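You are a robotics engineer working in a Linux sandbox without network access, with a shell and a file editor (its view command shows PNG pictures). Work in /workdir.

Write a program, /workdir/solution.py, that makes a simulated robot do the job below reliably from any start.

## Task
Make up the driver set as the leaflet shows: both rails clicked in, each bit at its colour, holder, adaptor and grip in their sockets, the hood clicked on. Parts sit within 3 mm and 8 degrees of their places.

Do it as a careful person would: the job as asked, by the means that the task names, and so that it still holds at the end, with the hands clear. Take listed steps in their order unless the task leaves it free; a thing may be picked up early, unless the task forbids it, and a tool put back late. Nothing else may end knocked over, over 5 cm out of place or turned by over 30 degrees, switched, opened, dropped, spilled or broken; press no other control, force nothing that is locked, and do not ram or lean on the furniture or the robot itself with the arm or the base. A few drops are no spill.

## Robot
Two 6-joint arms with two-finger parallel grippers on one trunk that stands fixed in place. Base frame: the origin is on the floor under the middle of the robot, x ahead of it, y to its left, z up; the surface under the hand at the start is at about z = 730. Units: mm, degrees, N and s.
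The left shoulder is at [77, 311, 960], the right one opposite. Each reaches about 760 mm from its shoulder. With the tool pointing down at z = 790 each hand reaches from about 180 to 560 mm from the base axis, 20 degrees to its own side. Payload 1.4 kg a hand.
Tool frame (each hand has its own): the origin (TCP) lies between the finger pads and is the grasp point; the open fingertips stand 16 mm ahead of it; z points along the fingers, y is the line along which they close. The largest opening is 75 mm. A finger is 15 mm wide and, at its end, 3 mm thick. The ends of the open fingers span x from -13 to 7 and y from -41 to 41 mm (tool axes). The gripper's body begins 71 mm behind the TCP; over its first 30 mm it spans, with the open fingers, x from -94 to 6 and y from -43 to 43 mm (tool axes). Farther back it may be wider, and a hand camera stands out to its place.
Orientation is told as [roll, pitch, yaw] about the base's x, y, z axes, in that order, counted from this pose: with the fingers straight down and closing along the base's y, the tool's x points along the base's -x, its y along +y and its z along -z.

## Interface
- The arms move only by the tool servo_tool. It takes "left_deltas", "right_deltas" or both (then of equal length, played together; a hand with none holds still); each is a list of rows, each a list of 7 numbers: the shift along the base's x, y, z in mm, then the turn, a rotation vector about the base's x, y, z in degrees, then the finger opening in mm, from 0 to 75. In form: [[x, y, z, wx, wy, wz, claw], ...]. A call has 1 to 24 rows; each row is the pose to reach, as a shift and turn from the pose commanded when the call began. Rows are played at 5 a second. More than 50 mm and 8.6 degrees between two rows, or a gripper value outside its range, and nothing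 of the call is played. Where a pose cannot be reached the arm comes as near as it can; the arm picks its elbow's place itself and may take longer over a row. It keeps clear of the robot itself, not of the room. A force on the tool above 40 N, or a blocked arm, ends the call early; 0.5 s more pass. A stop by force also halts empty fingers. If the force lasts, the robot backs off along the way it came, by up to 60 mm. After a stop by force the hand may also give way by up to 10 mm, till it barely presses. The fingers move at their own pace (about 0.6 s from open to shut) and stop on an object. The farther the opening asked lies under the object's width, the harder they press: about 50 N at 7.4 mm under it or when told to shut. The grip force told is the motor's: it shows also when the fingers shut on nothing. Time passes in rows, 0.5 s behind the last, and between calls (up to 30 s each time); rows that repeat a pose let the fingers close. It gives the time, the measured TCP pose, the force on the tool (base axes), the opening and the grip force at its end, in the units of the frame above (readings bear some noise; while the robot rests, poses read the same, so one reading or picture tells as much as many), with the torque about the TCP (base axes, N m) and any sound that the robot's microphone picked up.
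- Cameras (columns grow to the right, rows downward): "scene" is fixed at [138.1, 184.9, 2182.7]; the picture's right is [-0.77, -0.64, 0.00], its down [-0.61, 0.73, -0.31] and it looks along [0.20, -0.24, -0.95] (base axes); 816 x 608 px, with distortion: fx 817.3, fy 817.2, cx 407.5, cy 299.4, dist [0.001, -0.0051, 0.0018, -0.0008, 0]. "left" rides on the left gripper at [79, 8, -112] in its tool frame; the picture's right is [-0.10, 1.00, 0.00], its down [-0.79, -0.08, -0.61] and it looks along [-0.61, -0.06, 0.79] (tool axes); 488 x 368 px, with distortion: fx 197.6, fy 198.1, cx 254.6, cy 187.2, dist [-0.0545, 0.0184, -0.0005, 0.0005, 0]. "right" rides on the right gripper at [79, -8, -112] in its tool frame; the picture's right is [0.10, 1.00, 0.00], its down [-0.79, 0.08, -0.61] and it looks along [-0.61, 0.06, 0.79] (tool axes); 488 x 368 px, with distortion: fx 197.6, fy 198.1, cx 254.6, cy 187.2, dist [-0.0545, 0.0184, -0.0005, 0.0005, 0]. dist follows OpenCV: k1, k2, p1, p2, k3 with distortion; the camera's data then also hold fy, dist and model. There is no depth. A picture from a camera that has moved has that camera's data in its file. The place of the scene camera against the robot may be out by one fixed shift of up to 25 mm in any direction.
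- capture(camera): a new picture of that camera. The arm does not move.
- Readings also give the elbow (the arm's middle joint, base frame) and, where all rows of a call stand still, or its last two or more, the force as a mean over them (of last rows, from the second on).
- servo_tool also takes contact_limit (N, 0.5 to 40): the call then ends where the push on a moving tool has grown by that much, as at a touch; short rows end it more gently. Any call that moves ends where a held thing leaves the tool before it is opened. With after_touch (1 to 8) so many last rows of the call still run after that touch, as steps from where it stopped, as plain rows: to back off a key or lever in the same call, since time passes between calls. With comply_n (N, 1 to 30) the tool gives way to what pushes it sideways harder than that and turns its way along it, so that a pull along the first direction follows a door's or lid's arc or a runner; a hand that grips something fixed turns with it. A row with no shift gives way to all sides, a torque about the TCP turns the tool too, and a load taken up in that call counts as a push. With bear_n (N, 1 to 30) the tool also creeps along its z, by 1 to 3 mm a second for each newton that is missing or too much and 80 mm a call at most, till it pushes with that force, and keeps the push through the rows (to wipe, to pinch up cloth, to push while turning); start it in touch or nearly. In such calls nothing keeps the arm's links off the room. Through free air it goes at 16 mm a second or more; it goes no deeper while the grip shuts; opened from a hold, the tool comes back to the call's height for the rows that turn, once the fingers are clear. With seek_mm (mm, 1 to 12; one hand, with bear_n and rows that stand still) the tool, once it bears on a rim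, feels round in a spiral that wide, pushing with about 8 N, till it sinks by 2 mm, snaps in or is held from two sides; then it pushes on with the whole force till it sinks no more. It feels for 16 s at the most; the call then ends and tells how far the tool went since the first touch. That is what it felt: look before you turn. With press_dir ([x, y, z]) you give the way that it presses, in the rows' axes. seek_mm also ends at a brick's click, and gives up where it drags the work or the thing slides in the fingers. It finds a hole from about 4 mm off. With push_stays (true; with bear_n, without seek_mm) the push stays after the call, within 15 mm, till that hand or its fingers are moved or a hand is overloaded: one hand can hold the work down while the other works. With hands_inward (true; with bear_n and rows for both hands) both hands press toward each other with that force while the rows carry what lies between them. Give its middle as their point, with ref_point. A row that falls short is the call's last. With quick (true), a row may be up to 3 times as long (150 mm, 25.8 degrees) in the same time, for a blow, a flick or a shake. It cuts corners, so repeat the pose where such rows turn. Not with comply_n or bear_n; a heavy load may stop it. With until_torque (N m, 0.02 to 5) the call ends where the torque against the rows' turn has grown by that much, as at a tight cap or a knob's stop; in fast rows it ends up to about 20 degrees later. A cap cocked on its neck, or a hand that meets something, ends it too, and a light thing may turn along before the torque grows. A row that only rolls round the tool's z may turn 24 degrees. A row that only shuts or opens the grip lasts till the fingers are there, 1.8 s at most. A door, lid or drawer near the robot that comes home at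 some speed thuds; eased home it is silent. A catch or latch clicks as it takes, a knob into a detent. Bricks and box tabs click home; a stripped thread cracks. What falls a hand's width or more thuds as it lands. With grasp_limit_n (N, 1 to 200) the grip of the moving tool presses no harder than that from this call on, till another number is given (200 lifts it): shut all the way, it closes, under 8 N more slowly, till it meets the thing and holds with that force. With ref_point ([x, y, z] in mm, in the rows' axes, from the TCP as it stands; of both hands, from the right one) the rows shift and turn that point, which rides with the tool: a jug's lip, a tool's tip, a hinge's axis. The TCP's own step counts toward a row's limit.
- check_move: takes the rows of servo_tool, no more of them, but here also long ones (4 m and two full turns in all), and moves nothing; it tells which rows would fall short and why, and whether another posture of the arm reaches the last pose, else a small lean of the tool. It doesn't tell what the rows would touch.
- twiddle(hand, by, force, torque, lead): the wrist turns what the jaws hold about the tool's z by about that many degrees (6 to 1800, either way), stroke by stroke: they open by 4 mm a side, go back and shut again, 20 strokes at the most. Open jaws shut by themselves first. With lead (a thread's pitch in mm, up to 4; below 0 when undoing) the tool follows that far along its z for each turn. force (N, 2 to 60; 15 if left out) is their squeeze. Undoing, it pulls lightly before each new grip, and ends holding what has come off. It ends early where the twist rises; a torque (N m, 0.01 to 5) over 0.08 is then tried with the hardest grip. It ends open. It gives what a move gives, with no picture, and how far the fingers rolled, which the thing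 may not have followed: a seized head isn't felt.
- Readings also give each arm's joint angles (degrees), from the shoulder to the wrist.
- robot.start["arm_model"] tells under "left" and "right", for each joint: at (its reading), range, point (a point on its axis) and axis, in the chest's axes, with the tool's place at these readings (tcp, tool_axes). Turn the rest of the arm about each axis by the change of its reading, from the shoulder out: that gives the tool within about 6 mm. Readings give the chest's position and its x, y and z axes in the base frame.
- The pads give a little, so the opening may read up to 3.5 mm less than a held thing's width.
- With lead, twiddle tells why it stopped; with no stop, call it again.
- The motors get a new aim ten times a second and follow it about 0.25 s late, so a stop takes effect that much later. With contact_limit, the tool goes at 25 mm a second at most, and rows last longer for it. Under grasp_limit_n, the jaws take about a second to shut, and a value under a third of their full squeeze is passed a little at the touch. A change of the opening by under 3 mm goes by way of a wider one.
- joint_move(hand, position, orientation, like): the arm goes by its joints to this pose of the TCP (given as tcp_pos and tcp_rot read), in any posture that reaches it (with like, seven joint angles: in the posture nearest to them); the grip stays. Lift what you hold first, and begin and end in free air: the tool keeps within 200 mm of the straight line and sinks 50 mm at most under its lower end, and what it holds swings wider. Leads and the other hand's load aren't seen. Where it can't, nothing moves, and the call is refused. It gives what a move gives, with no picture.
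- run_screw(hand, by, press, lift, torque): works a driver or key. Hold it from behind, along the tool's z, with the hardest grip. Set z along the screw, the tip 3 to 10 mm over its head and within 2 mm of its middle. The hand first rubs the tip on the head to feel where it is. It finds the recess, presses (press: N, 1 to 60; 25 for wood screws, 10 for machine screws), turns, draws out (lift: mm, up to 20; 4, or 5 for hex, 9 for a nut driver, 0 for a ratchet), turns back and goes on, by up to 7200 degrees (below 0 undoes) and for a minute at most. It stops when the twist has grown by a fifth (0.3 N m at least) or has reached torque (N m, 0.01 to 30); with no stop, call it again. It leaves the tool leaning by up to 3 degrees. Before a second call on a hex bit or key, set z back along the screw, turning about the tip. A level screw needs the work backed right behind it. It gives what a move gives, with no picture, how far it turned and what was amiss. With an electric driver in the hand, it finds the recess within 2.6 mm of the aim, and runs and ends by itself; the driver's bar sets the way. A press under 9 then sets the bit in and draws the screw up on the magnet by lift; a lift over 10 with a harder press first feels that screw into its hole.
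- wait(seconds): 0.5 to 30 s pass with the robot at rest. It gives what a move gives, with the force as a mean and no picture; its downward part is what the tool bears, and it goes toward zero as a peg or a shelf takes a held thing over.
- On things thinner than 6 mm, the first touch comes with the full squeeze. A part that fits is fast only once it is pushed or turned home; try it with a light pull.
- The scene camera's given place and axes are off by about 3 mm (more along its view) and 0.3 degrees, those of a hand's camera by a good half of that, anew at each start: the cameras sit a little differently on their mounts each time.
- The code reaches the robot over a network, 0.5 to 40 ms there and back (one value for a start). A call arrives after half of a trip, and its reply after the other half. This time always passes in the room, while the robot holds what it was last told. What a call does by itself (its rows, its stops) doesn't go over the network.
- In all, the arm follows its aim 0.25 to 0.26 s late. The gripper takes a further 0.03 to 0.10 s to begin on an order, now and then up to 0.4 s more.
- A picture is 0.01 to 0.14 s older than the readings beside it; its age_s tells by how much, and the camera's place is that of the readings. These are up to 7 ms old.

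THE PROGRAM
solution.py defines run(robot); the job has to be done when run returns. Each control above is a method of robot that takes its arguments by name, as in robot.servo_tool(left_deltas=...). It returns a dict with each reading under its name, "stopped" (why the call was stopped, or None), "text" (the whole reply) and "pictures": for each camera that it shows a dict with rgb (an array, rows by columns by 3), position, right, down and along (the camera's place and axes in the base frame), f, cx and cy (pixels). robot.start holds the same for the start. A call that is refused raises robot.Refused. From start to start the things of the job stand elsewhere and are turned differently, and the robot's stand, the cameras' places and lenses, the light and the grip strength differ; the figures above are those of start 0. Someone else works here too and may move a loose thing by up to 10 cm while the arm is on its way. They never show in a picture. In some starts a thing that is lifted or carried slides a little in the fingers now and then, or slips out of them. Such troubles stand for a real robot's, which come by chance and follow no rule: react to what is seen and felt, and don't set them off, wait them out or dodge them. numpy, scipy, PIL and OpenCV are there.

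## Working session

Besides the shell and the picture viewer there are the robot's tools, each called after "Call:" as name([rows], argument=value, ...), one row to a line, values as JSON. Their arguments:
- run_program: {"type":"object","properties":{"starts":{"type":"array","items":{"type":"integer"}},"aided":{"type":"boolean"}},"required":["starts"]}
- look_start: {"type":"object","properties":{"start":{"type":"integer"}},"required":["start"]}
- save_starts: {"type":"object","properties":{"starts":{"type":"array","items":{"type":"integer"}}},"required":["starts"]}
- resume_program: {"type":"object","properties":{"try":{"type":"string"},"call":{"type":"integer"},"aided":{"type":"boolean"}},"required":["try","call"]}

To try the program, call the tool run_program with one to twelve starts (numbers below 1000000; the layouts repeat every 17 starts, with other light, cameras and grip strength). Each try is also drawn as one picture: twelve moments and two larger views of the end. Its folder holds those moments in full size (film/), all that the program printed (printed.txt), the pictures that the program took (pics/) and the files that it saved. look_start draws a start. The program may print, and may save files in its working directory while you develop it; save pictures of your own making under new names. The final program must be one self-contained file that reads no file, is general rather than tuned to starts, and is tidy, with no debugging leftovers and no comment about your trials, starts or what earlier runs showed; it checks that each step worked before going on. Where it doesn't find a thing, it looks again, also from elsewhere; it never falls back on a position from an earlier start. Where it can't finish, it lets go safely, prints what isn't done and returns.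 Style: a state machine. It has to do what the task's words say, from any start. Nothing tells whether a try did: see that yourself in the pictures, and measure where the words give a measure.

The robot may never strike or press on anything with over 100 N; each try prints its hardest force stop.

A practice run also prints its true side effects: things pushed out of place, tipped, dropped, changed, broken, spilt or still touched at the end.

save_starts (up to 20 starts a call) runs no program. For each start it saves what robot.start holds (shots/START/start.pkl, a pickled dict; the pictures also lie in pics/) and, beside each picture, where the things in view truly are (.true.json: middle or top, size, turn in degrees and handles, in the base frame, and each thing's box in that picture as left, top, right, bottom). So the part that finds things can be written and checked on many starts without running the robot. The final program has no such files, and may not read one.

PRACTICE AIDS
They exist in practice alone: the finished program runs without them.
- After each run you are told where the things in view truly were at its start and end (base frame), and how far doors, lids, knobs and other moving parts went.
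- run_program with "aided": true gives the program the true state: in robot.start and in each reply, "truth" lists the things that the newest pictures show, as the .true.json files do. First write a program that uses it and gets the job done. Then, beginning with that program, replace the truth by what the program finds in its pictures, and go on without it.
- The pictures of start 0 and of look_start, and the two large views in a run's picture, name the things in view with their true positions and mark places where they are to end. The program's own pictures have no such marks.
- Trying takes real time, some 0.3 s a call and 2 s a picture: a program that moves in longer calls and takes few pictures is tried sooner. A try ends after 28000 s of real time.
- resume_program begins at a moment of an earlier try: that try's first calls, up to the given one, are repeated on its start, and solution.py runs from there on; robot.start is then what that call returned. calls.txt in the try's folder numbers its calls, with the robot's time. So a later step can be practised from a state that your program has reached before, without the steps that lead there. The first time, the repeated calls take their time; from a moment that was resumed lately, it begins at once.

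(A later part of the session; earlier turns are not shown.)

```bash
cd /workdir; cat src/40_chain.py src/50_arm.py
```

```text
# ---------------------------------------------------------------------------------------------
# Kinematics
# ---------------------------------------------------------------------------------------------

JOINTS = [0, 1, 3, 4, 5, 6]                 # the readings that belong to real joints
LEAST_FOLD = np.radians(19.0)               # an arm that is stretched farther can't be steered


def wrapped(angle):
    return (angle + 180) % 360 - 180


class Chain:
    """Kinematics of one arm: a swivel, three parallel joints and two wrist joints whose axes meet."""

    def __init__(self, start, side):
        model = start["arm_model"][side]
        chest = pose(start["chest position"], Rotation.from_matrix(np.array(start["chest axes"]).T).as_matrix())
        self.zero = np.array(model["at"])[JOINTS]
        self.low, self.high = np.array(model["range"])[JOINTS].T
        self.points = carry(chest, np.array(model["point"])[JOINTS])
        self.axes = unit(np.array(model["axis"])[JOINTS] @ chest[:3, :3].T)
        self.crosses = np.array([np.cross(np.eye(3), axis) for axis in self.axes])
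        self.tool = chest @ pose(model["tcp"], Rotation.from_matrix(np.array(model["tool_axes"]).T).as_matrix())
        self.shoulder = self.points[0]

        self.plain = np.r_[self.zero[:4], 90.0, self.zero[5]]
        tool, axes, points = self.links(self.plain)
        wrist = points[5] + axes[5] * ((points[4] - points[5]) @ axes[5])
        self.wrist = carry(inverse(tool), wrist)
        self.outward = np.cross(axes[1], EZ)
        self.bones = np.diff((np.vstack([self.shoulder, points[1:4], wrist]) @ np.c_[self.outward, EZ]) @ [1, 1j])
        self.gimbal = Rotation.from_matrix(np.c_[axes[4], axes[1], np.cross(axes[4], axes[1])]).as_matrix()
        self.from_gimbal = tool[:3, :3].T @ self.gimbal
        self.senses = np.sign([axes[0, 2], axes[5] @ self.gimbal[:, 2]])

    def links(self, angles):
        """The tool's pose, and each joint's axis and a point on it."""
        bend = np.radians(np.asarray(angles, float) - self.zero)[..., None, None]
        steps = np.zeros(bend.shape[:-2] + (4, 4))
        steps[..., :3, :3] = (np.eye(3) + np.sin(bend) * self.crosses
                              + (1 - np.cos(bend)) * (self.crosses @ self.crosses))
        steps[..., :3, 3] = self.points - np.einsum("...jab,jb->...ja", steps[..., :3, :3], self.points)
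        steps[..., 3, 3] = 1
        for k in range(1, 6):
            steps[..., k, :, :] = steps[..., k - 1, :, :] @ steps[..., k, :, :]
        axes = np.einsum("...jab,jb->...ja", steps[..., :3, :3], self.axes)
        points = np.einsum("...jab,jb->...ja", steps[..., :3, :3], self.points) + steps[..., :3, 3]
        return steps[..., 5, :, :] @ self.tool, axes, points

    def forward(self, angles):
        return self.links(angles)[0]

    def rates(self, angles, point=None):
        """How a point of the tool moves (mm) and turns (degrees) for a degree of each joint."""
        tool, axes, points = self.links(angles)
        point = tool[:3, 3] if point is None else point
        return np.vstack([np.radians(np.cross(axes, point - points)).T, axes.T])

    def solve(self, frames):
        """Joint angles for tool poses, and the room that is left: mm of reach or twice the degrees to a limit."""
        frames = np.asarray(frames, float)
        flat = frames.reshape(-1, 4, 4)
        wrist = flat[:, :3, :3] @ self.wrist + flat[:, :3, 3] - self.shoulder
        swing = np.arctan2(wrist[:, 1], wrist[:, 0]) - np.radians(azimuth(self.outward))
        back = Rotation.from_rotvec(-swing[:, None] * EZ).as_matrix()
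        rest = self.gimbal.T @ back @ flat[:, :3, :3] @ self.from_gimbal
        pitch = np.arctan2(rest[:, 0, 2], rest[:, 2, 2])
        side, roll = -np.arcsin(np.clip(rest[:, 1, 2], -1, 1)), np.arctan2(rest[:, 1, 0], rest[:, 1, 1])
        stub, upper, fore, hand = self.bones
        span = np.hypot(wrist[:, 0], wrist[:, 1]) + 1j * wrist[:, 2] - stub - hand * np.exp(-1j * pitch)
        cosine = (abs(span) ** 2 - abs(upper) ** 2 - abs(fore) ** 2) / abs(2 * upper * fore)
        fold = np.arccos(np.clip(cosine, -1, np.cos(LEAST_FOLD)))
        lift = np.angle(span) - np.angle(abs(upper) + abs(fore) * np.exp(-1j * fold))
        first, second = np.angle(upper) - lift, np.angle(fore) - (lift - fold)
        bends = np.c_[swing * self.senses[0], first, second - first, pitch - second, side, roll * self.senses[1]]
        angles = wrapped(self.plain + np.degrees(bends))
        room = np.minimum(abs(abs(upper) + abs(fore) * np.exp(1j * LEAST_FOLD)) - abs(span),
                          2 * np.minimum(angles - self.low, self.high - angles).min(1))
        return angles.reshape(frames.shape[:-2] + (6,)), room.reshape(frames.shape[:-2])


# ---------------------------------------------------------------------------------------------
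# One arm. "tool" is the pose that the motors tell, "true" the pose that the pictures have shown.
# ---------------------------------------------------------------------------------------------

LAG = np.array([0.27, 1.42, 0.72, 0.68, 0.72, 0.68])        # how far friction holds each joint back
DROOP = np.array([0.0, 0.2, 0.05, 0.0, 0.0, 0.0])           # where in that band gravity leaves it
TRAIL = np.array([0.0, 0.0, 0.0, 0.5, 0.5, 0.5])            # by how many rows the wrist is later than the arm
STICTION = np.array([0.5, 0.6, 0.35, 0.2, 0.1, 0.1])        # what a tap needs beyond the lag to move a joint
TAP_GAIN = np.array([2.0, 1.5, 2.0, 2.5, 3.3, 3.3])         # and beyond that for each degree of the step
JERK = np.array([0.11, 0.15, 0.2, 0.08, 0.05, 0.05])        # how uncertain that step is
SPRING = np.array([70.0, 70.0, 70.0, 10.0, 10.0, 10.0])     # the joints' stiffness, N m per radian
WIDE_OPEN = 75.0
Pace = collections.namedtuple("Pace", "most gather shed")   # a row's length, and how fast that grows and shrinks
CROSSING, RISING, SINKING, CREEPING = Pace(1, 0.4, 0.16), Pace(0.6, 0.045, 0.3), Pace(0.6, 0.2, 0.035), Pace(0.07, 0, 0)


class Setback(Exception):
    """A step did not go as planned."""


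class Sag:
    """Learns from pictures how far the hand truly is from its readings, posture by posture."""

    STEADY = np.array([0.8, 1.0, 1.2, 2.0, 1.8, 1.8]) ** 2
    CHANGING = np.array([0.25, 0.5, 0.6, 0.9, 0.7, 0.5]) ** 2
    SLACK = np.array([0.15, 0.1, 0.1, 0.2, 0.1, 0.1]) ** 2
    SHIFT = np.diag([12.0, 12.0, 4.0, 0.0, 0.0, 0.0]) ** 2
    FRAME = np.diag([3.0, 3.0, 3.0, 0.3, 0.3, 0.3]) ** 2
    SPAN = np.array([45.0, 35.0, 45.0, 45.0, 40.0, 70.0])

    def __init__(self, chain):
        self.chain = chain
        self.travel = 0.0
        self.looks = []
        self.shift = np.zeros(3)            # the part of the error that no posture changes

    def site(self, angles, travel):
        return angles[None], self.chain.rates(angles)[None], np.array([travel])

    def likeness(self, these, those):
        (qa, ja, ta), (qb, jb, tb) = these, those
        near = np.exp(-0.5 * np.sum(((qa[:, None] - qb) / self.SPAN) ** 2, axis=2))[..., None]
        recent = np.exp(-np.abs(ta[:, None] - tb) / 4.0)[..., None]
        joints = self.STEADY + near * self.CHANGING + recent * self.SLACK
        blocks = np.einsum("aij,abj,bkj->aibk", ja, joints, jb)
        blocks += (0.5 + 0.5 * near[:, None]) * self.FRAME[None, :, None, :] + self.SHIFT[None, :, None, :]
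        return blocks.reshape(6 * len(qa), 6 * len(qb))

    def learn(self, angles, error, spread):
        if len(self.looks) >= 45:
            older = self.sites[0][:-3] / self.SPAN
            gaps = np.linalg.norm(older[:, None] - older, axis=2) + 99 * np.tri(len(older))
            del self.looks[gaps.min(1).argmin()]
        self.looks.append((self.site(angles, self.travel), error, spread))
        sites, errors, spreads = zip(*self.looks)
        self.sites = [np.concatenate(column) for column in zip(*sites)]
        self.inverse = np.linalg.inv(self.likeness(self.sites, self.sites) + block_diag(*spreads))
        self.weights = self.inverse @ np.concatenate(errors)
        self.shift = ((self.SHIFT + 0.75 * self.FRAME) @ self.weights.reshape(-1, 6).sum(0))[:3]

    def expect(self, angles, travel=0.0):
        """The likely error at these angles, reached after that much more travel, and its covariance."""
        here = self.site(angles, self.travel + travel)
        own = self.likeness(here, here)
        if not self.looks:
            return np.zeros(6), own
        shared = self.likeness(here, self.sites)
        return shared @ self.weights, own - shared @ self.inverse @ shared.T


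class Arm:
    def __init__(self, robot, side):
        self.robot, self.side = robot, side
        self.chain = Chain(robot.start, side)
        self.sag = Sag(self.chain)
        self.angles, self.heard = self.chain.zero, ""
        self.take(robot.start)
        self.command, self.claw = self.angles, min(self.opening, WIDE_OPEN)
        self.bias, self.stickier = np.zeros(6), np.zeros((3, 6))
        self.mount = inverse(self.tool) @ camera_pose(robot.start["pictures"][side])
        self.calibrated, self.adrift, self.parked, self.load = False, False, False, None

    def take(self, reply):
        rot = Rotation.from_euler("xyz", reply[self.side + "_tcp_rot"], degrees=True).as_matrix()
        self.note(pose(reply[self.side + "_tcp_pos"], rot @ TOOL_DOWN),
                  np.array(reply[self.side + "_joint angles"])[JOINTS])
        self.opening = reply[self.side + "_opening"]
        self.heard += str(reply.get("heard", ""))
        self.force = np.array(reply[self.side + "_contact_force"])  #D

    def note(self, tool, rough):
        """Sharpens the rounded joint angles with the tool's pose."""
        rates = self.chain.rates(rough)
        angles = rough + np.linalg.solve(rates.T @ rates + np.eye(6),
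                                         rates.T @ step_between(self.chain.forward(rough), tool))
        self.sag.travel += np.abs(angles - self.angles).max()
        self.angles, self.tool = angles, self.chain.forward(angles)
        self.true = nudged(self.tool, self.sag.expect(angles)[0])

    def solve(self, frames):
        """Rough joint angles for true poses, and the room that they leave."""
        return self.chain.solve(shifted(frames, -self.sag.shift))

    def angles_for(self, frame):
        """The joint readings at which the hand truly has this pose."""
        angles = self.solve(frame)[0]
        for _ in range(3):
            error = self.sag.expect(angles, np.abs(angles - self.angles).max())[0]
            angles = self.chain.solve(nudged(frame, -error))[0]
        return angles

    def send(self, commands, claws=None):
        """Plays joint commands, with more rows put between any two that lie too far apart."""
        claws = np.broadcast_to(self.claw if claws is None else claws, len(commands)).clip(0, WIDE_OPEN)
        rows = [(self.command, self.claw)]
        for command, claw in zip(np.clip(commands, self.chain.low + 0.3, self.chain.high - 0.3), claws):
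            step = step_between(*self.chain.forward(np.array([rows[-1][0], command])))
            count = int(max(length(step[:3]) / 46, length(step[3:]) / 8.0)) + 1
            rows += [(between, float(claw)) for between in np.linspace(rows[-1][0], command, count + 1)[1:]]
        for first in range(1, len(rows), 24):
            some, aim = rows[first:first + 24], self.chain.forward(self.command)
            deltas = [step_between(aim, self.chain.forward(command)).tolist() + [claw] for command, claw in some]
            reply = self.robot.servo_tool(**{self.side + "_deltas": deltas})
            self.take(reply)
            self.command, self.claw = some[-1]
            if reply["stopped"]:
                self.command, self.bias, self.adrift = self.angles, np.zeros(6), True
                raise Setback(reply["stopped"])

    def rows_along(self, path, pace):
        """Commands for a path of joint angles: paced, and set ahead of each joint by its friction."""
        path = np.array([self.angles] + list(path))
        frames = self.chain.forward(path)
        steps = np.array([step_between(a, b) for a, b in zip(frames, frames[1:])])
        cost = np.hypot(np.linalg.norm(steps[:, :3], axis=1) / 42, np.linalg.norm(steps[:, 3:], axis=1) / 7.5)
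        along, marks = np.r_[0, np.cumsum(cost + 1e-6)], [0]
        while marks[-1] < along[-1]:
            count = np.arange(np.count_nonzero(marks) + 1)
            marks = np.cumsum(np.minimum(pace.most, 0.07 + np.minimum(pace.gather * count, pace.shed * count[::-1])))
        marks = marks * along[-1] / marks[-1]
        wanted = np.array([np.interp(marks, along, column) for column in path.T]).T
        lead, rows = np.clip(self.command - self.bias - self.angles + DROOP, -LAG, LAG), []
        for before, angles, after in zip(np.vstack([path[0], wanted]), wanted, np.vstack([wanted[1:], wanted[-1]])):
            lead = np.clip(lead + 8 * (angles - before), -LAG, LAG)
            rows.append(angles + lead - DROOP + TRAIL * (after - angles))
        return rows

    def line(self, start, goal):
        """Joint angles along the straight line between two postures."""
        first, last = self.chain.forward(np.array([start, goal]))
        step = step_between(first, last)
        shares = np.linspace(0, 1, int(length(step[:3]) / 10 + length(step[3:]) / 3) + 2)
        return list(self.chain.solve([nudged(first, step * share) for share in shares])[0][1:])

    def move(self, frames, pace, claw=None):
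        """Takes the hand along straight lines through these true poses."""
        path = [self.angles]
        for frame in frames:
            path += self.line(path[-1], self.angles_for(frame))
        rows = self.rows_along(path[1:], pace)
        self.bias, self.parked = np.zeros(6), False
        self.send(rows + [rows[-1], 0.3 * rows[-1] + 0.7 * (path[-1] - DROOP)], claw)
        if length(step_between(self.tool, self.chain.forward(path[-1]))[:3]) > 18:
            self.adrift = True
            raise Setback("the hand fell short")

    def tap(self, step):
        """Turns joints by small steps: a short jolt frees each, and for a longer step a pull follows it."""
        way, size, start = np.sign(step).astype(int), np.abs(step), self.angles
        lag = LAG + self.stickier[way, range(6)]
        rest = np.where(way, start + step - DROOP, self.command)
        jolt = np.where(way, start - DROOP + way * (lag + STICTION + TAP_GAIN * np.minimum(size, 0.35)), rest)
        pull = rest + way * lag * (size > 0.45)
        self.send([jolt] + [pull, pull] * int(size.max() > 0.45) + [rest])
        short = np.clip(size - way * (self.angles - start), -0.3, 0.3)
        self.stickier[way, range(6)] = np.clip(lag - LAG + short, -0.6, 0.9)

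    def trim(self, point, wish, weights, near):
        """Makes a small step (shift of a point on the tool, turn) by those joints that can make it most exactly.
        Tells how much of it is left."""
        rates, start = weights @ self.chain.rates(self.angles, point - self.sag.shift), self.angles
        for _ in range(8):
            left, best = weights @ wish - rates @ (self.angles - start), (np.inf, None)
            for chosen in itertools.product((0.0, 1.0), repeat=6):
                some = rates * chosen
                step = np.linalg.solve(some.T @ some + 0.02 * np.eye(6), some.T @ left)
                cost = np.sum((some @ step - left) ** 2) + np.sum((some * JERK) ** 2)
                best = min(best, (cost, step * (np.abs(step) > 0.03)), key=lambda pair: pair[0])
            if left @ left - best[0] < near ** 2:
                break
            self.tap(best[1])
        log("  trimmed", weights @ wish - rates @ (self.angles - start))  #D
        return length(weights @ wish - rates @ (self.angles - start))

    def swing(self, point):
        """How a point of the tool moves for a degree of the shoulder alone."""
        return self.chain.rates(self.angles, point - self.sag.shift)[:3, 1]

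    def dip(self, point, depth):
        """Lowers a point by the shoulder alone, so that it keeps to its arc however the joints stick."""
        rows = self.rows_along([self.angles - np.eye(6)[1] * depth / self.swing(point)[2]], CREEPING)
        self.send(rows + rows[-1:] * 2)

    def press(self, point, step, force, claw=None):
        """Moves a point of the tool by a step (shift, turn about it) while it pushes down with this force."""
        goal = nudged(pose(point), np.asarray(step, float)) @ pose(-point) @ self.true
        target = self.angles + self.solve(goal)[0] - self.solve(self.true)[0]
        rates = np.degrees(self.chain.rates(self.angles, point - self.sag.shift)[2]) / 1000
        bias = np.degrees(-force * rates / SPRING)
        rows = self.rows_along(self.line(self.angles, target), CREEPING)
        rows += [rows[-1]] * 2
        shares = np.minimum(np.arange(1, len(rows) + 1) / (len(rows) - 1), 1)[:, None]
        rows, self.bias = rows + self.bias + shares * (bias - self.bias), bias
        self.send(rows, None if claw is None else np.interp(range(len(rows)), (0, len(rows) - 2), (self.claw, claw)))

    def relax(self):
        self.bias = np.zeros(6)
        self.send([self.angles])

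    def set_claw(self, claw):
        self.send([self.command], claw)

    def reset_aim(self, frame):
        """Goes to a pose in free air by a call that makes the commanded pose known again."""
        command = np.clip(self.angles_for(frame), self.chain.low + 2, self.chain.high - 2) - DROOP
        aim = self.chain.forward(command)
        rot = Rotation.from_matrix(aim[:3, :3] @ TOOL_DOWN).as_euler("xyz", degrees=True)
        self.take(self.robot.joint_move(hand=self.side, position=aim[:3, 3].tolist(), orientation=rot.tolist(),
                                        like=np.insert(command, 2, 0).tolist()))
        self.command, self.bias, self.adrift = command, np.zeros(6), False

    def picture(self):
        """A view from the hand's camera, at the pose that is expected and with the play that this has."""
        reply = self.robot.capture(camera=self.side)
        picture = reply["pictures"][self.side]
        self.heard += str(reply.get("heard", ""))
        view = View(picture, self.true, self.mount)
        view.play = np.linalg.inv(2 * self.sag.expect(self.angles)[1] + np.diag([0.5, 0.5, 0.5, 0.2, 0.2, 0.2]) ** 2)
        return view

    def learn(self, view):
        """Takes in what the picture itself, without the expectation, tells of the hand's pose."""
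        weight = np.linalg.inv(view.spread)
        spread = np.linalg.inv(weight - view.play + stiffness([30, 30, 30, 10, 10, 10]))
        error = step_between(self.tool, self.true) + spread @ weight @ step_between(self.true, view.frame)
        self.sag.learn(self.angles, error, spread + np.diag([0.05, 0.05, 0.05, 0.02, 0.02, 0.02]) ** 2)
        self.true = view.frame
```

```bash
cd /workdir; cat src/60_bench.py src/70_plan.py
```

```text
# ---------------------------------------------------------------------------------------------
# The bench: what is known of the things on the table, kept up to date by looking.
# ---------------------------------------------------------------------------------------------

BOARD_TOP = 740.0
CASE_PLAY = np.array([0.15, 0.15, 0.01, 0.01, 0.01, 0.06])      # how far each may have moved since the last look
SEAT_PLAY = np.array([0.3, 0.3, 0.1, 0.1, 0.1, 0.3])
ASKEW_PLAY = np.array([1.0, 1.0, 1.0, 2.0, 2.0, 2.0])


def held_play(arm, down, across, swing):
    """Weights for the pose of a held part, which can slide between the pads and swing about them."""
    fall = -upward(arm.true) @ arm.true[:3, :3]
    lever = np.radians(np.cross(EY, arm.load.anchor[:3, 3] - 8 * EZ))
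    ways = np.array([np.r_[fall, 0, 0, 0] * down, np.r_[np.cross(EY, fall), 0, 0, 0] * across, np.r_[lever, EY] * swing])
    return np.linalg.inv(ways.T @ ways + np.diag([0.05, 0.25, 0.05, 0.25, 0.05, 0.25]) ** 2)


class Bench:
    def __init__(self):
        self.parts = set_of_parts()
        self.board, self.case = Body(board_shape(), None), Body(case_shape(), None, CASE_PLAY)
        self.leaflet = Body(leaflet_shape(), None, used=False)
        self.view = self.ground = self.sought = None

    def locate(self, view):
        """Finds the board, with the case on it, and the leaflet behind it in a view from afar."""
        outline = Body(Shape(self.board.shape.pieces + self.case.shape.pieces[:9]), pose((500, -50, BOARD_TOP)))
        places = lattice(range(380, 620, 6), range(-260, 200, 6), [BOARD_TOP])
        sweep(view, [outline], outline, level_poses(places, range(-4, 5, 2)), 3.0)
        outline.play = np.array([5, 5, 5, 0.1, 0.1, 1])
        search(view, [outline], outline)
        outline.play = np.array([15, 15, 15, 0.3, 0.3, 1])
        fit([view], [outline], (4.0, 2.0, 1.5))
        log("board", outline.frame[:3, 3], outline.match)  #D
        if outline.match < 0.3:
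            return False
        level = level_poses([(*outline.frame[:2, 3], BOARD_TOP)], [azimuth(outline.frame[:, 0])])[0]
        view.frame = level @ inverse(outline.frame) @ view.frame
        self.board.frame = self.case.frame = level

        both = [Body(outline.shape, level, used=False), Body(self.leaflet.shape, level @ pose((230, 0, -BOARD_THICK)))]
        places = lattice(range(190, 300, 4), range(-150, 150, 4), [-BOARD_THICK])
        sweep(view, both, both[1], level @ level_poses(places, range(-10, 11, 2)), 2.0)
        both[1].play = np.array([5, 5, 0.1, 0.1, 3, 2])
        fit([view], both, (4.0, 2.0, 1.5))
        self.leaflet.frame = both[1].frame
        self.ground = Relief(self.board, [self.board, self.case, self.leaflet])
        log("leaflet", step_between(level, self.leaflet.frame), both[1].match)  #D
        return True

    @property
    def top(self):
        return self.board.frame[2, 3]

    def on_board(self, x, y, z=0.0):
        return carry(self.board.frame, (x, y, z))

    def lying(self):
        """The parts whose places are known and that no hand holds."""
        return [part for part in self.parts if part.found and not part.on_hand]

    def relief(self, without=None):
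        """All that a hand could run into. A part that went missing may still be where it was."""
        parts = [part for part in self.parts if part.frame is not None and not part.on_hand and part is not without]
        return Relief(self.board, [self.board, self.case, self.leaflet] + parts)

    def seat_of(self, part):
        """Where a part's foot belongs. A bit's seat goes with its rail."""
        seat = self.case.frame @ part.seat
        if part.rail is not None and part.rail.seated:
            seat = part.rail.frame @ inverse(self.nearest_seat(part.rail, part.rail.frame)) @ seat
        return seat

    def nearest_seat(self, part, frame):
        """The part's seat, turned so that it is most like this pose."""
        seats = self.seat_of(part) @ part.seats()
        return seats[(seats[:, :3, 0] @ frame[:3, 0]).argmax()]

    def bodies(self, arm):
        """The bodies that this hand's camera can meet, each with its play, and the poses that some are tied to."""
        ties = {}
        for part in self.lying():
            part.used = not part.seated or isinstance(part, Block)
            if not part.seated:
                part.play = ASKEW_PLAY if part.askew else part.resting_play(part.frame, 1.0, 2.0)
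            elif part.used:
                part.play, ties[part] = SEAT_PLAY, self.nearest_seat(part, part.frame)
            else:
                part.play, part.frame = None, self.seat_of(part)
        held = [] if arm.load is None else [arm.load]
        for part in held:
            part.used, part.play, ties[part] = True, held_play(arm, 0.15, 0.08, 0.1), part.anchor
        opening = max([arm.opening] + [part.breadth(part.frame) for part in held])
        fingers = Body(finger_shape(opening), np.eye(4), on_hand=True, used=False)
        return [self.board, self.case, self.leaflet, fingers] + self.lying() + held, ties

    def calibrate(self, arm):
        """Finds out from the fingers, open and half shut, how the camera sits on the hand."""
        frame, play = np.eye(4), np.array([1.8, 1.5, 1.8, 0.2, 0.2, 0.2])
        for claw in (20, WIDE_OPEN):
            arm.set_claw(claw)
            view, fingers = arm.picture(), Body(finger_shape(arm.opening), frame, play, on_hand=True)
            view.play = None
            fit([view], [fingers, self.board.backdrop(), self.case.backdrop(), self.leaflet], (4.0, 2.0, 1.5))
            frame, play = fingers.frame, np.linalg.inv(fingers.spread)
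        arm.mount, arm.calibrated = inverse(frame) @ arm.mount, True
        log("calib", arm.side, step_between(np.eye(4), frame), fingers.match)  #D

    def look(self, arm, survey=True):
        """Takes a picture and learns from it where the hand is and, in a survey, what has changed."""
        view = self.view = arm.picture()
        bodies, ties = self.bodies(arm)
        placed = self.place(view, bodies, ties)
        shot(arm, view, bodies, placed)  #D
        if placed:
            arm.learn(view)
        elif self.sought in self.lying() and not self.sought.seated:
            self.sought.play = self.sought.resting_play(self.sought.frame, 3.0, 3.0)
            fit([view.fixed()], [body.backdrop() for body in bodies if body is not self.sought] + [self.sought])
        if arm.load is not None:
            self.follow_slide(view, bodies, arm)
        if survey and placed:
            self.take_stock(view, arm)
        return placed

    def place(self, view, bodies, ties):
        """Fits the view, searching ever more widely, till the board and the case are seen where they should be."""
        before, play = {item: item.frame for item in [view] + bodies}, view.play
        unsure = np.trace(np.linalg.inv(play)[:3, :3]) > 12
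        for attempt, wider in enumerate((1, 1, 2, 2, 3)):
            if attempt or unsure:
                view.play = play / wider ** 2
                search(view, bodies, view, (6.0, 4.0, 2.5, 1.5) if attempt else (4.0, 2.5, 1.5), attempt)
            view.play = play
            fit([view], bodies, (4.0, 2.0, 1.5), {**before, **ties})
            seen = self.board.seen + self.case.seen
            view.match = (self.board.seen * self.board.match + self.case.seen * self.case.match) / max(seen, 1e-6)
            view.attempt, view.seen = attempt, seen  #D
            if view.match > 0.46 and seen > 8:
                return True
            for item, frame in before.items():
                item.frame = frame
        return False

    @staticmethod
    def follow_slide(view, bodies, arm):
        """Finds a held part anew if it has slid between the pads: straight down, or a long one also swinging."""
        part = arm.load
        for spreads, gain in (((6, 0.1, 0.1), 0.1), ((8, 0.2 + part.span / 100, 7), 0.15)):
            trial = Body(part.shape, part.anchor, held_play(arm, *spreads), on_hand=True)
            scene = [body.backdrop() for body in bodies if body is not part] + [trial]
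            if part.match < 0.7:
                search(view, scene, trial, (2.5, 1.5))
            fit([view.fixed()], scene, (2.5, 1.5), {trial: part.anchor})
            if trial.match > max(part.match + gain, 0.45):
                log("slid", part.name, step_between(part.anchor, trial.frame), part.match, trial.match)  #D
                part.frame = part.anchor = trial.frame
                part.match = trial.match
            if part.match > 0.75 or isinstance(part, Peg):
                break

    def take_stock(self, view, arm):
        """Looks for the parts that are missing, and anew for those that do not fit where they were."""
        near = [part for part in self.lying() if not part.seated and part.seen > 12
                and length(part.centre - view.camera[:3, 3]) < SIGHT - 30]
        doubted = [part for part in near if part.match < 0.3
                   or (isinstance(part, Block) and part.seen > 60 and (part.match < 0.6 or part is self.sought))]
        missing = doubted + [part for part in self.parts if not part.found]
        for part in doubted:
            log("doubt", part.name, part.seen, part.match)  #D
            part.found = False
        if not missing:
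            return
        finder = Finder(view.fixed(), self.bodies(arm)[0], self.ground)
        for part, trial in finder.assign(missing, self.sought):
            moved = np.inf if part.frame is None else length(carry(trial.frame, part.middle) - part.centre)
            if part in doubted and moved > 10 and trial.match < part.match + 0.1:
                continue
            stayed = moved < 5 and trial.frame[2, 2] * part.frame[2, 2] > 0.9
            if stayed and isinstance(part, Peg):
                trial.frame = pose(trial.frame[:3, 3], part.frame[:3, :3])
            part.keyed = trial.in_hole or (stayed and part.keyed)
            part.frame, part.askew, part.rivals, part.found = trial.frame, trial.askew, trial.rivals, True
            log("found", part.name, carry(inverse(self.board.frame), part.centre), part.frame[2, :3], trial.colour, trial.match, trial.askew, part.keyed)  #D
        for part in doubted:
            if not part.found and part.match > 0.3:
                part.found = all(length(other.centre - part.centre) > 30 for other in self.lying()
                                 if other.name == part.name)

    def check_seat(self, arm, part):
        """Whether the last view shows the part in its seat; None if it shows too little of it."""
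        seat = self.nearest_seat(part, part.frame)
        others = [body.backdrop() for body in self.bodies(arm)[0] if body is not part]
        trial = Body(part.shape, seat, np.array([1, 1, 3, 2, 2, 2]))
        fit([self.view.fixed()], others + [trial], (4.0, 2.0, 1.5))
        out = np.linalg.norm(carry(trial.frame, part.middle) - carry(seat, part.middle))
        log("check", part.name, step_between(seat, trial.frame), trial.seen, trial.match)  #D
        return None if trial.seen < 15 else trial.match > 0.3 and out < 2.8


# ---------------------------------------------------------------------------------------------
# Planning: which hand takes a part how, and where it is put down if it has to be taken anew.
# ---------------------------------------------------------------------------------------------

PICK_GAP, LEAVE_GAP = 6.5, 3.5              # how far each finger stands off a part
DETOUR, DEAD_END = 6.0, 200.0               # the cost of putting a part down, and of not getting on from there
NEAREST_FLOOR = 290.0                       # nothing is put down nearer to the robot than this

Way = collections.namedtuple("Way", "cost arm grasp release rest")     # rest is None if it ends in the seat


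class Planner:
    """Plans for one part among the things as they stand now."""

    def __init__(self, bench, arms, part):
        self.bench, self.arms, self.part = bench, arms, part
        self.relief = bench.relief(without=part)

    def costs(self, arm, frames, grasps, gap):
        """How awkward it is to hold the part at each frame (rows) by each grasp (columns)."""
        tools = frames[:, None] @ grasps.tools
        out = np.full(tools.shape[:2], np.inf)
        rows, columns = np.nonzero(tools[..., 2, 2] < -0.35)
        tools = tools[rows, columns]
        room = arm.solve(tools)[1] if len(tools) else np.zeros(0)
        rows, columns, tools, room = (values[room > 0] for values in (rows, columns, tools, room))
        lean = np.degrees(np.arctan2(-tools[:, 2, 0], -tools[:, 2, 2]))
        cost = 5 * (1 - room / 42).clip(0) ** 2 + 8 * (1 - room / 13).clip(0) ** 2 + ((lean - 18) / 28) ** 2
        for some in np.array_split(np.arange(len(tools)), len(tools) // 3000 + 1):
            points = hand_at(opened(tools[some], gap), np.minimum(grasps.widths[columns[some]] + 2 * gap, WIDE_OPEN))
            free = ~self.relief.touches(points, HAND_GRADES).any(1)
            some, near = some[free], self.relief.touches(points[free], HAND_GRADES + 1).sum(1)
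            out[rows[some], columns[some]] = cost[some] + 0.5 * np.sqrt(near)
        return out

    def seat_costs(self, arm, grasps):
        """The seats (rows) by each grasp. A foot whose turn is not known needs room to be twisted."""
        seats = self.bench.seat_of(self.part) @ self.part.seats()
        out = np.full((len(seats), len(grasps.rows)), np.inf)
        if grasps.final.any():
            out[:, grasps.final] = self.costs(arm, seats, grasps.only(grasps.final), LEAVE_GAP)
        if self.part.lead_in and not self.part.keyed:
            out = 0.6 * out + 0.4 * np.maximum(np.roll(out, 1, 0), np.roll(out, -1, 0))
        return out

    def floors(self, rest):
        """Level poses on open ground at which the part has room to rest like this."""
        outline = carry(rest, self.part.shape.cloud)[:, :2]
        low, high = outline.min(0) - 8, outline.max(0) + 8
        spots = lattice(range(-170, 171, 34), range(-340, 341, 40), [0])
        spots[spots[:, 0] < BOARD_X[0], 2] = -BOARD_THICK
        frames = self.bench.board.frame @ level_poses(spots, range(0, 360, 30))
        patch = lattice(*(np.linspace(a, b, int((b - a) / 5) + 2) for a, b in zip(low, high)), [0])
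        rise = self.relief.under(carry_each(frames, patch)) - frames[:, 2:3, 3]
        frames = frames[(np.abs(rise) < 1).all(1) & (frames[:, 0, 3] > NEAREST_FLOOR)]
        central = self.bench.on_board(0, 0) * (0.8, 0.5, 1)
        return frames[np.argsort(np.linalg.norm(frames[:, :3, 3] - central, axis=1), kind="stable")[:420]]

    def detours(self, firsts, stages, regrasps):
        """Poses to let the part go at, how it rests then, and for each arm's grasps the cost of all that follows."""
        floors = [self.floors(rest) for rest, _ in stages]
        rests, releases = (np.concatenate([floor @ stage[k] for floor, stage in zip(floors, stages)]) for k in (0, 1))
        releases = shifted(releases, EZ)
        extra = DETOUR + 4 * np.abs(rests - releases)[:, :3, :3].max((1, 2))
        plain = self.part.grasps.only(self.part.grasps.plain)
        takes = {arm: self.costs(arm, rests, plain, PICK_GAP) + plain.costs for arm in self.arms}
        puts = {arm: self.costs(arm, releases, plain, LEAVE_GAP) for arm in self.arms if regrasps > 1}
        ahead = {arm: self.seat_costs(arm, plain).min(0) for arm in self.arms}
        for _ in range(regrasps):
            left = extra + np.min([(takes[arm] + ahead[arm]).min(1, initial=DEAD_END) for arm in self.arms], axis=0)
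            ahead = {arm: np.minimum(ahead[arm], (puts[arm] + left[:, None]).min(0)) for arm in puts}
        return releases, rests, {arm: self.costs(arm, releases, grasps, LEAVE_GAP) + left[:, None]
                                 for arm, grasps in firsts.items()}

    def best_way(self, firsts, spent, stages):
        """The cheapest way into the seat that begins with one of these grasps."""
        best, level = None, [stage for stage in stages if stage[0][2, 2] > 0.9] or stages
        for regrasps, good_enough in ((0, DETOUR + 5), (1, 2 * DETOUR + 14), (3, 0)):
            if regrasps:
                releases, rests, tables = self.detours(firsts, level if regrasps == 1 else stages, regrasps)
            else:
                releases = self.bench.seat_of(self.part) @ self.part.seats()
                rests, tables = [None] * len(releases), {arm: self.seat_costs(arm, firsts[arm]) for arm in firsts}
            for arm, table in tables.items():
                total = table + spent[arm]
                if total.min(initial=np.inf) < (best.cost if best else np.inf):
                    row, column = np.unravel_index(total.argmin(), total.shape)
                    best = Way(total.min(), arm, column, releases[row], rests[row])
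            if best and best.cost < good_enough:
                break
        return best

    def pick(self):
        """The arm and the grasp with which to take the part from where it rests, if there are any."""
        grasps, choices, firsts, spent = self.part.grasps, {}, {}, {}
        for arm in self.arms:
            cost = self.costs(arm, self.part.frame[None], grasps, PICK_GAP)[0] + grasps.costs + arm.parked * 0.7
            for side, tool in self.part.misses:
                cost += 3 * (side == arm.side) * (np.abs(grasps.tools - tool)[:, :3, :3].max((1, 2)) < 0.25)
            chosen = np.isfinite(cost) & (np.argsort(np.argsort(cost)) < 200)
            if chosen.any():
                choices[arm], spent[arm] = grasps.only(chosen).rows, cost[chosen]
                firsts[arm] = Grasps(self.part.held_by(row[0], row[3]) for row in choices[arm])
        way = self.best_way(firsts, spent, self.part.stages()) if firsts else None
        self.way = way  #D
        return way and (way.arm, choices[way.arm][way.grasp])

    def delivery(self, arm, final):
        """Where to take the part that this arm holds. If all else fails, it is laid down as it hangs."""
        part, hanging = self.part, pose(axes=(arm.true @ self.part.frame)[:3, :3])
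        firsts = {arm: Grasps([(inverse(part.frame), part.breadth(part.frame), 0.0, final, False)])}
        hand = hand_at(hanging @ firsts[arm].tools, [arm.opening + 2 * LEAVE_GAP])[0] - 4 * EZ
        hanging[2, 3] = -np.vstack([hand, carry(hanging, part.shape.cloud)])[:, 2].min()
        return (self.best_way(firsts, {arm: 0.0}, part.stages())
                or self.best_way(firsts, {arm: 0.0}, [(hanging, hanging)]))

    def twists(self, arm):
        """Steps by which the held part can be twisted in its hole: first the way with more room, then back."""
        frame, angles = arm.true @ self.part.frame, np.arange(8, 57, 8)
        grasp = Grasps([(inverse(self.part.frame), self.part.width, 0.0, True, False)])
        rooms = []
        for sense in (1, -1):
            frames = frame @ level_poses([(0, 0, 0)], sense * angles)
            rooms.append((int(np.cumprod(np.isfinite(self.costs(arm, frames, grasp, 0.0)[:, 0])).sum()), sense))
        (less, _), (more, sense) = sorted(rooms)
        return [8 * sense] * more + [-8 * sense] * (more + min(less, 7 - more))
```

```bash
cd /workdir; cat src/80_hands.py src/90_job.py
```

```text
# ---------------------------------------------------------------------------------------------
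# Moves over the bench. One hand works at a time; the other waits at its own side.
# ---------------------------------------------------------------------------------------------

LEVEL = 80.0                                # over the board: higher than any part stands
RUN_IN = 18.0                               # the last stretch to a grasp, which runs between the pads


class Hands:
    def __init__(self, robot, bench):
        self.bench = bench
        self.arms = [Arm(robot, "left"), Arm(robot, "right")]

    def lack(self, arm, tools):
        """How much higher the hand would have to be at each pose to pass over everything with its load."""
        points = hand_at(tools, [WIDE_OPEN if arm.load is None else arm.opening])
        if arm.load is not None:
            points = np.concatenate([points, carry_each(tools @ arm.load.frame, arm.load.shape.cloud)], axis=1)
        ground = self.bench.ground
        floor = np.maximum(ground.grades[(3, *ground.cells(points))], self.bench.top + LEVEL)
        return (floor - points[..., 2]).max(1).clip(0)

    def way_out(self, arm, tool):
        """The poses by which a hand leaves this one for free air, if it isn't there yet."""
        if self.lack(arm, tool[None])[0] < 8:
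            return [tool]
        clear = shifted(tool, RUN_IN * (upward(tool) if arm.load is None else EZ))
        return [clear, shifted(clear, EZ * self.lack(arm, clear[None])[0])]

    def rise(self, arm):
        way = self.way_out(arm, arm.true)
        if len(way) > 1:
            arm.move(way, RISING)

    def descend(self, arm, tool):
        clear, over = (self.way_out(arm, tool) * 2)[:2]
        arm.move([shifted(clear, EZ * max(over[2, 3] - clear[2, 3] - 14, 0)), clear, tool], SINKING)

    def travel(self, arm, tool, claw=None):
        """Takes a hand through free air to above this pose."""
        for other in self.arms:
            if other is not arm:
                self.park(other)
        self.cross(arm, self.way_out(arm, tool)[-1], claw)

    def cross(self, arm, goal, claw):
        self.rise(arm)
        first, last = arm.solve(np.array([arm.true, goal]))[0]
        between = np.linspace(first, last, int(np.abs(last - first).max() / 10) + 3)
        frames = shifted(arm.chain.forward(between), arm.sag.shift)
        lack = self.lack(arm, frames)
        lack = np.maximum(lack[1:-1], 0.6 * np.maximum(lack[2:], lack[:-2]))
        arm.move(list(shifted(frames[1:-1], np.outer(lack, EZ))) + [goal], CROSSING, claw)

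    def park(self, arm):
        if not arm.parked:
            heading = np.copysign(30, arm.chain.shoulder[1])
            place = arm.chain.shoulder * (1, 1, 0) + turn(EZ * heading) @ (270, 0, self.bench.top + 210)
            self.cross(arm, pose(place, tool_axes(heading, 0)), None if arm.load else WIDE_OPEN)
            arm.parked = True

    def look_at(self, point, height=105.0, roll=0.0):
        """Looks at a point with the hand that does so best, from as steep as can be. Tells which it was."""
        options = []
        for arm, lean, beyond in itertools.product(self.arms, (12, 22, 32, 42), (25, -15, -60, -110)):
            heading = azimuth(point - arm.chain.shoulder)
            axes = tool_axes(heading, lean, roll)
            tool = pose(point + axes[:, 2] * height / axes[2, 2] + turn(EZ * heading) @ EX * beyond, axes)
            cost = lean - 0.4 * beyond + 6 * arm.parked + length(point - arm.chain.shoulder) / 15
            options.append((cost + 20 * max(25 - arm.solve(self.way_out(arm, tool)[-1])[1], 0), arm, tool))
        _, arm, tool = min(options, key=lambda option: option[0])
        self.travel(arm, tool, WIDE_OPEN)
        if not arm.calibrated:
            self.bench.calibrate(arm)
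        return arm if self.bench.look(arm) else None

    def align(self, arm, goal, point, weights, near, looks):
        """Looks and trims till a point of the tool is where the goal has it. Tells how far off it may still be."""
        for _ in range(looks):
            self.bench.look(arm, survey=False)
            tip, wish = carry(arm.true, point), step_between(arm.true, goal())
            wish[:3] = carry(goal(), point) - tip
            log("  align", wish, length(weights @ wish))  #D
            left = arm.trim(tip, wish, weights, near)
            if length(weights @ wish) < 5 * near:
                break
        return left


# ---------------------------------------------------------------------------------------------
# The job, as a state machine: each state is a method that returns the next state.
# ---------------------------------------------------------------------------------------------

State = enum.Enum("State", "LOCATE CHOOSE SURVEY FIND APPROACH GRASP CARRY LINE_UP SLIP_IN CLICK_IN BACK_OFF "
                           "SET_DOWN LET_GO RECOVER INSPECT FINISH DONE")

SURVEY = [(10, 230), (140, 80), (140, -100), (-20, -140), (110, -290), (-60, -320)]     # points on the board
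TOUR = [(x, y) for x in (-140, 10, 160) for y in range(-420, 421, 140)]
GRASP_WEIGHTS = np.diag([0.7, 0.7, 0.7, 0.25, 0.25, 0.15])                  # how much each kind of error matters
HOVER = 3.0                                                                 # over a rim, while lining up
PROBES = [(0, 0), (0, 0), (1.4, 0), (-1.4, 0), (0, 1.2), (0, -1.2), (2.8, 0), (-2.8, 0)]    # along the pads, across
MOST_TRIES, MOST_STATES = 14, 450


class Job:
    def __init__(self, robot):
        self.robot, self.bench = robot, Bench()
        self.hands = Hands(robot, self.bench)
        self.parts, self.hood = self.bench.parts, self.bench.parts[-1]
        self.part = self.arm = self.grasp_row = self.way = None
        self.final = self.inspected = self.in_seat = self.giving_up = False
        self.probe = 0
        self.sights = collections.deque()   # what is still to be looked at: point, height, roll

    def run(self):
        state = State.LOCATE
        for count in range(MOST_STATES + 20):
            self.giving_up = count > MOST_STATES
            log(state.name, self.part and self.part.name, self.arm and self.arm.side)  #D
            try:
                state = getattr(self, state.name.lower())()
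            except (Setback, self.robot.Refused) as trouble:
                log("SETBACK", trouble)  #D
                state = State.RECOVER
            if state is State.DONE:
                break
            if halt(): break  #D
        undone = [part.name for part in self.parts if not part.seated]
        print("Not in place: " + ", ".join(undone) if undone else "The set is made up.")

    def planner(self):
        return Planner(self.bench, self.hands.arms, self.part)

    def locate(self):
        """Finds the board from afar, by whichever camera shows it."""
        for camera in ("scene", "left", "right") * 2:
            if self.bench.locate(View(self.robot.capture(camera=camera)["pictures"][camera])):
                self.sights.extend((self.bench.on_board(x, y), 105, 0) for x, y in SURVEY)
                return State.CHOOSE
        return State.DONE

    def choose(self):
        """Takes up the next part in the leaflet's order, once it is known where everything is."""
        waiting = [part for part in self.parts if not part.seated]
        possible = [part for part in waiting if part.tries < MOST_TRIES and (part.rail is None or part.rail.seated)
                    and (part is not self.hood or len(waiting) == 1)]
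        if not possible or self.giving_up:
            return State.FINISH
        if self.sights:
            return State.SURVEY
        lost = [part for part in waiting if not part.found and not part.searches]
        self.part = self.bench.sought = (lost + possible)[0]
        if not self.part.found:
            return State.FIND
        return State.INSPECT if self.part is self.hood and not self.inspected else State.APPROACH

    def survey(self):
        """Looks at the next stretch of the bench from near by."""
        self.hands.look_at(*self.sights.popleft())
        if self.part is not None and self.part.found:
            self.sights.clear()
            self.part.searches = 0
        return State.CHOOSE

    def find(self):
        """Plans a search for the part: where it was last, around there, and then all over the table."""
        part, bench = self.part, self.bench
        last = part.lost_at if part.frame is None else part.centre
        points = [bench.on_board(x, y) for x, y in SURVEY + TOUR]
        if last is not None:
            last = np.r_[last[:2], bench.top]
            points = [last + turn(EZ * 90 * k) @ (55, 55, 0) * (k > 0) for k in range(5)] + sorted(
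                points[len(SURVEY):], key=lambda point: length(point - last))
        height, roll = ((100, 15), (125, -30), (95, 45))[part.searches % 3]
        self.sights.extend((point, height, roll) for point in points)
        part.tries, part.searches = part.tries + 1 + 4 * (part.searches > 0), part.searches + 1
        return State.SURVEY

    def approach(self):
        """Brings a hand over the part and makes sure that it is still there and can be taken as planned."""
        part = self.part
        part.tries += 1
        choice = self.planner().pick()
        if choice is None:
            part.found = False
            return State.CHOOSE
        self.arm, self.grasp_row = choice
        tool, width, _, self.final, _ = self.grasp_row
        planned = part.frame
        log("  pick", self.arm.side, describe(part.frame @ tool), self.final, self.arm.solve(part.frame @ tool)[1])  #D
        self.hands.travel(self.arm, opened(planned @ tool, PICK_GAP), width + 2 * PICK_GAP)
        self.bench.look(self.arm)
        if not part.found or length(step_between(planned, part.frame)) > 14:
            return State.CHOOSE
        lifted = shifted(part.frame, EZ)[None]
        free = np.isfinite(self.planner().costs(self.arm, lifted, Grasps([self.grasp_row]), PICK_GAP)).all()
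        return State.GRASP if free else State.CHOOSE

    def grasp(self):
        """Shuts the jaws on the part and lifts it. A finger that has to reach the floor feels for it."""
        arm, part, (tool, width, *_) = self.arm, self.part, self.grasp_row
        part.misses.append((arm.side, tool))

        def goal():
            return opened(part.frame @ tool, PICK_GAP)

        self.hands.descend(arm, goal())
        if self.hands.align(arm, goal, np.zeros(3), GRASP_WEIGHTS, 0.5, 3) > 3:
            raise Setback("the hand did not get to the part")
        points = hand_at(goal()[None], [arm.claw])[0]
        push = 1.5 * ((points[:, 2] - self.bench.ground.under(points)).min() < 1.5)
        closing = step_between(goal(), part.frame @ tool)
        if push:
            arm.press(arm.true[:3, 3], np.r_[-0.25 * closing[:2], -1.5, 0, 0, 0], push)
        if length(closing) > 2:
            arm.press(arm.true[:3, 3], closing, push, width)
        arm.set_claw(0)
        part.frame = part.anchor = part.squared(inverse(arm.true) @ part.frame)
        part.set_held(True)
        part.askew, arm.load, self.probe = False, part, 0
        log("  shut", arm.opening, part.frame[:3, 3])  #D
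        self.check_load()
        self.hands.rise(arm)
        self.check_load()
        self.bench.look(arm)
        part.misses.pop()
        return State.CARRY

    def check_load(self):
        arm, part = self.arm, self.arm.load
        if arm.opening < part.breadth(part.frame) - 6:
            part.lost_at, part.frame, arm.load = arm.true[:3, 3], None, None
            part.found = part.keyed = False
            part.set_held(False)
            raise Setback("the jaws are empty")

    def carry(self):
        """Takes the part over its seat, or over a place where it can be taken anew."""
        arm, part = self.arm, self.part
        self.way = self.planner().delivery(arm, self.final and part.tries < MOST_TRIES and not self.giving_up)
        if self.way is None:
            raise Setback("there is no room for the part")
        planned = part.frame
        log("  way", self.way.cost, "seat" if self.way.rest is None else carry(inverse(self.bench.board.frame), self.way.rest[:3, 3]), describe(self.way.release @ inverse(planned)), arm.solve(self.way.release @ inverse(planned))[1])  #D
        self.hands.travel(arm, self.way.release @ inverse(planned))
        self.check_load()
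        placed = self.bench.look(arm)
        if length(step_between(planned, part.frame)) > 3.5:
            return State.CARRY
        if self.way.rest is not None:
            return State.SET_DOWN
        if not placed:
            raise Setback("the picture does not show the case")
        self.hands.descend(arm, self.over_rim(HOVER + 1))
        return State.LINE_UP

    def seat(self):
        """Where the held part is aimed: at its seat, or a little beside it once it has missed."""
        along, across = PROBES[self.probe]
        heading = turn(EZ * azimuth(self.arm.true[:, 1]))
        return shifted(self.bench.nearest_seat(self.part, self.way.release), heading @ (across, along, 0))

    def to_go(self):
        """The step from where the held part is to its seat."""
        return step_between(self.arm.true @ self.part.frame, self.seat())

    def slant(self):
        """The way up from the seat along the arc on which the shoulder lowers the part, for each mm of height."""
        swing = self.arm.swing(self.seat()[:3, 3])
        return swing / swing[2]

    def over_rim(self, height=HOVER):
        return shifted(self.seat(), EZ * self.part.entry + self.slant() * height) @ inverse(self.part.frame)

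    def line_up(self):
        """Brings the part's foot just over the rim of its place and dips it in."""
        arm, part = self.arm, self.part
        weights = np.diag(part.weights)
        weights[:2, 2] = -part.weights[:2] * self.slant()[:2]
        if self.hands.align(arm, self.over_rim, part.frame[:3, 3], weights, 0.22, 3) > 2.5:
            raise Setback("the part did not get over its place")
        arm.heard = ""
        arm.dip(self.seat()[:3, 3], -self.to_go()[2] - part.entry + 2.5)
        log("  dip ->", -self.to_go())  #D
        return State.SLIP_IN if isinstance(part, Peg) else State.CLICK_IN

    def push(self, down, force, twist=0.0):
        """Pushes the held part down its seat's axis and tells how high over the seat it is then."""
        arm, part, step = self.arm, self.part, self.to_go().clip(-0.8, 0.8)
        step[2], step[5] = -down, step[5] if isinstance(part, Block) else twist
        arm.press((arm.true @ part.frame)[:3, 3], step, force)
        self.check_load()
        self.bench.look(arm, survey=False)
        log("  push", down, force, twist, "->", -self.to_go(), arm.force, arm.heard)  #D
        return -self.to_go()[2]

    def slip_in(self):
        """Lets a round part into its hole; a six-sided foot that sticks at the start is twisted till it drops."""
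        part = self.part
        height = self.push(5, 2)
        twists = self.planner().twists(self.arm) if part.lead_in else []
        while part.entry - 1 > height > part.entry / 2:
            before, height = height, self.push(min(height, 6), 3)
            while height > max(before - 2.5, part.entry / 2):
                if not twists:
                    return State.BACK_OFF
                height = self.push(2, 3, twists.pop(0))
        if height > part.entry / 2:
            return State.BACK_OFF
        for force in (3, 6):
            if height > 1.5:
                height = self.push(height + 0.5, force)
        self.in_seat = True
        return State.LET_GO

    def click_in(self):
        """Presses a rail or the hood ever harder till it clicks, rocking it if it doesn't."""
        arm, part = self.arm, self.part
        height = self.push(-self.to_go()[2] + 0.5, 2)
        if height > 3.5 and "snap" not in arm.heard:
            height = self.push(2, 3)
        for force, along in ((6, 0), (10, 0), (15, 0), (21, 0), (27, 0), (20, 0.15), (20, -0.15), (30, 0)):
            if "snap" in arm.heard or height > 3.5:
                break
            arm.press(carry(arm.true @ part.frame, (along * part.size[0], 0, 0)), np.zeros(6), force)
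            log("  press", force, along, arm.force, arm.heard)  #D
        self.in_seat = "snap" in arm.heard
        return State.LET_GO if self.in_seat else State.BACK_OFF

    def back_off(self):
        """Lifts a part that did not go in, to try a little beside. When all of that fails it is taken anew."""
        arm = self.arm
        arm.relax()
        arm.move([shifted(arm.true, EZ * max(self.to_go()[2] + self.part.entry + HOVER + 1, 3))], CREEPING)
        self.check_load()
        self.probe = (self.probe + 1) % len(PROBES)
        if not self.probe:
            self.final = False
            raise Setback("the part does not go in")
        return State.LINE_UP

    def set_down(self):
        """Stands the part on open ground, from where it is taken anew."""
        arm, part = self.arm, self.part

        def goal():
            return shifted(self.way.release, 1.5 * EZ) @ inverse(part.frame)

        self.hands.descend(arm, goal())
        self.hands.align(arm, goal, part.frame[:3, 3], np.diag([0.2, 0.2, 0.3, 0.6, 0.6, 0.1]), 0.4, 2)
        low = carry(arm.true @ part.frame, part.shape.cloud)[:, 2].min() - self.bench.ground.under(self.way.rest[:3, 3])
        arm.press(arm.true[:3, 3], (0, 0, -low - 0.5, 0, 0, 0), 1)
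        return State.LET_GO

    def let_go(self):
        """Opens the jaws, draws the hand back and looks whether the part has stayed."""
        arm, part = self.arm, self.part
        arm.relax()
        frame, claw = arm.true @ part.frame, part.breadth(part.frame) + 2 * LEAVE_GAP
        part.seated = part.found = self.in_seat
        part.frame = frame if part.seated else pose(np.r_[frame[:2, 3], self.way.rest[2, 3]], self.way.rest[:3, :3])
        part.set_held(False)
        part.misses, part.rivals, arm.load, self.in_seat = [], [(part.frame, False, 0)], None, False
        arm.set_claw(claw)
        self.hands.rise(arm)
        if self.bench.look(arm) and part.seated and self.bench.check_seat(arm, part) is False and isinstance(part, Peg):
            part.seated = part.found = False
        return State.CHOOSE

    def recover(self):
        """Gets the hands back into free air after a setback, and finds out whether the part is still held."""
        if self.part is not None and not self.sights:
            self.part.tries += 1
        for arm in self.hands.arms:
            if arm.adrift:
                arm.reset_aim(shifted(arm.true, 3 * EZ))
            if arm.load is not None:
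                arm.set_claw(0)
                self.check_load()
            elif not arm.parked and self.part is not None:
                arm.set_claw(max(arm.claw, self.part.width + 2 * LEAVE_GAP))
            self.hands.rise(arm)
        if self.arm is None or self.arm.load is None:
            return State.CHOOSE
        self.final = self.final and self.part.tries % 4 != 0
        self.bench.look(self.arm)
        return State.CARRY

    def inspect(self):
        """Looks the set over from both ends before the hood goes on."""
        pegs = [part for part in self.parts if isinstance(part, Peg)]
        verdicts = {part: [] for part in pegs}
        for y in (50, -50):
            arm = self.hands.look_at(self.bench.on_board(0, y), 95)
            for part in pegs if arm else []:
                verdicts[part].append(self.bench.check_seat(arm, part))
        for part in pegs:
            if False in verdicts[part] and True not in verdicts[part]:
                part.seated = part.found = False
        self.inspected = all(part.seated for part in pegs)
        return State.CHOOSE

    def finish(self):
        """Leaves both hands empty and clear of the bench."""
        for arm in self.hands.arms:
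            self.hands.park(arm)
        return State.DONE


def run(robot):
    robot = wrap(robot)  #D
    Job(robot).run()
    finish()  #D
def describe(T): return "l%d t%d" % (np.degrees(np.arctan2(-T[2, 0], -T[2, 2])), np.degrees(np.arcsin(T[2, 1])))  #D
```

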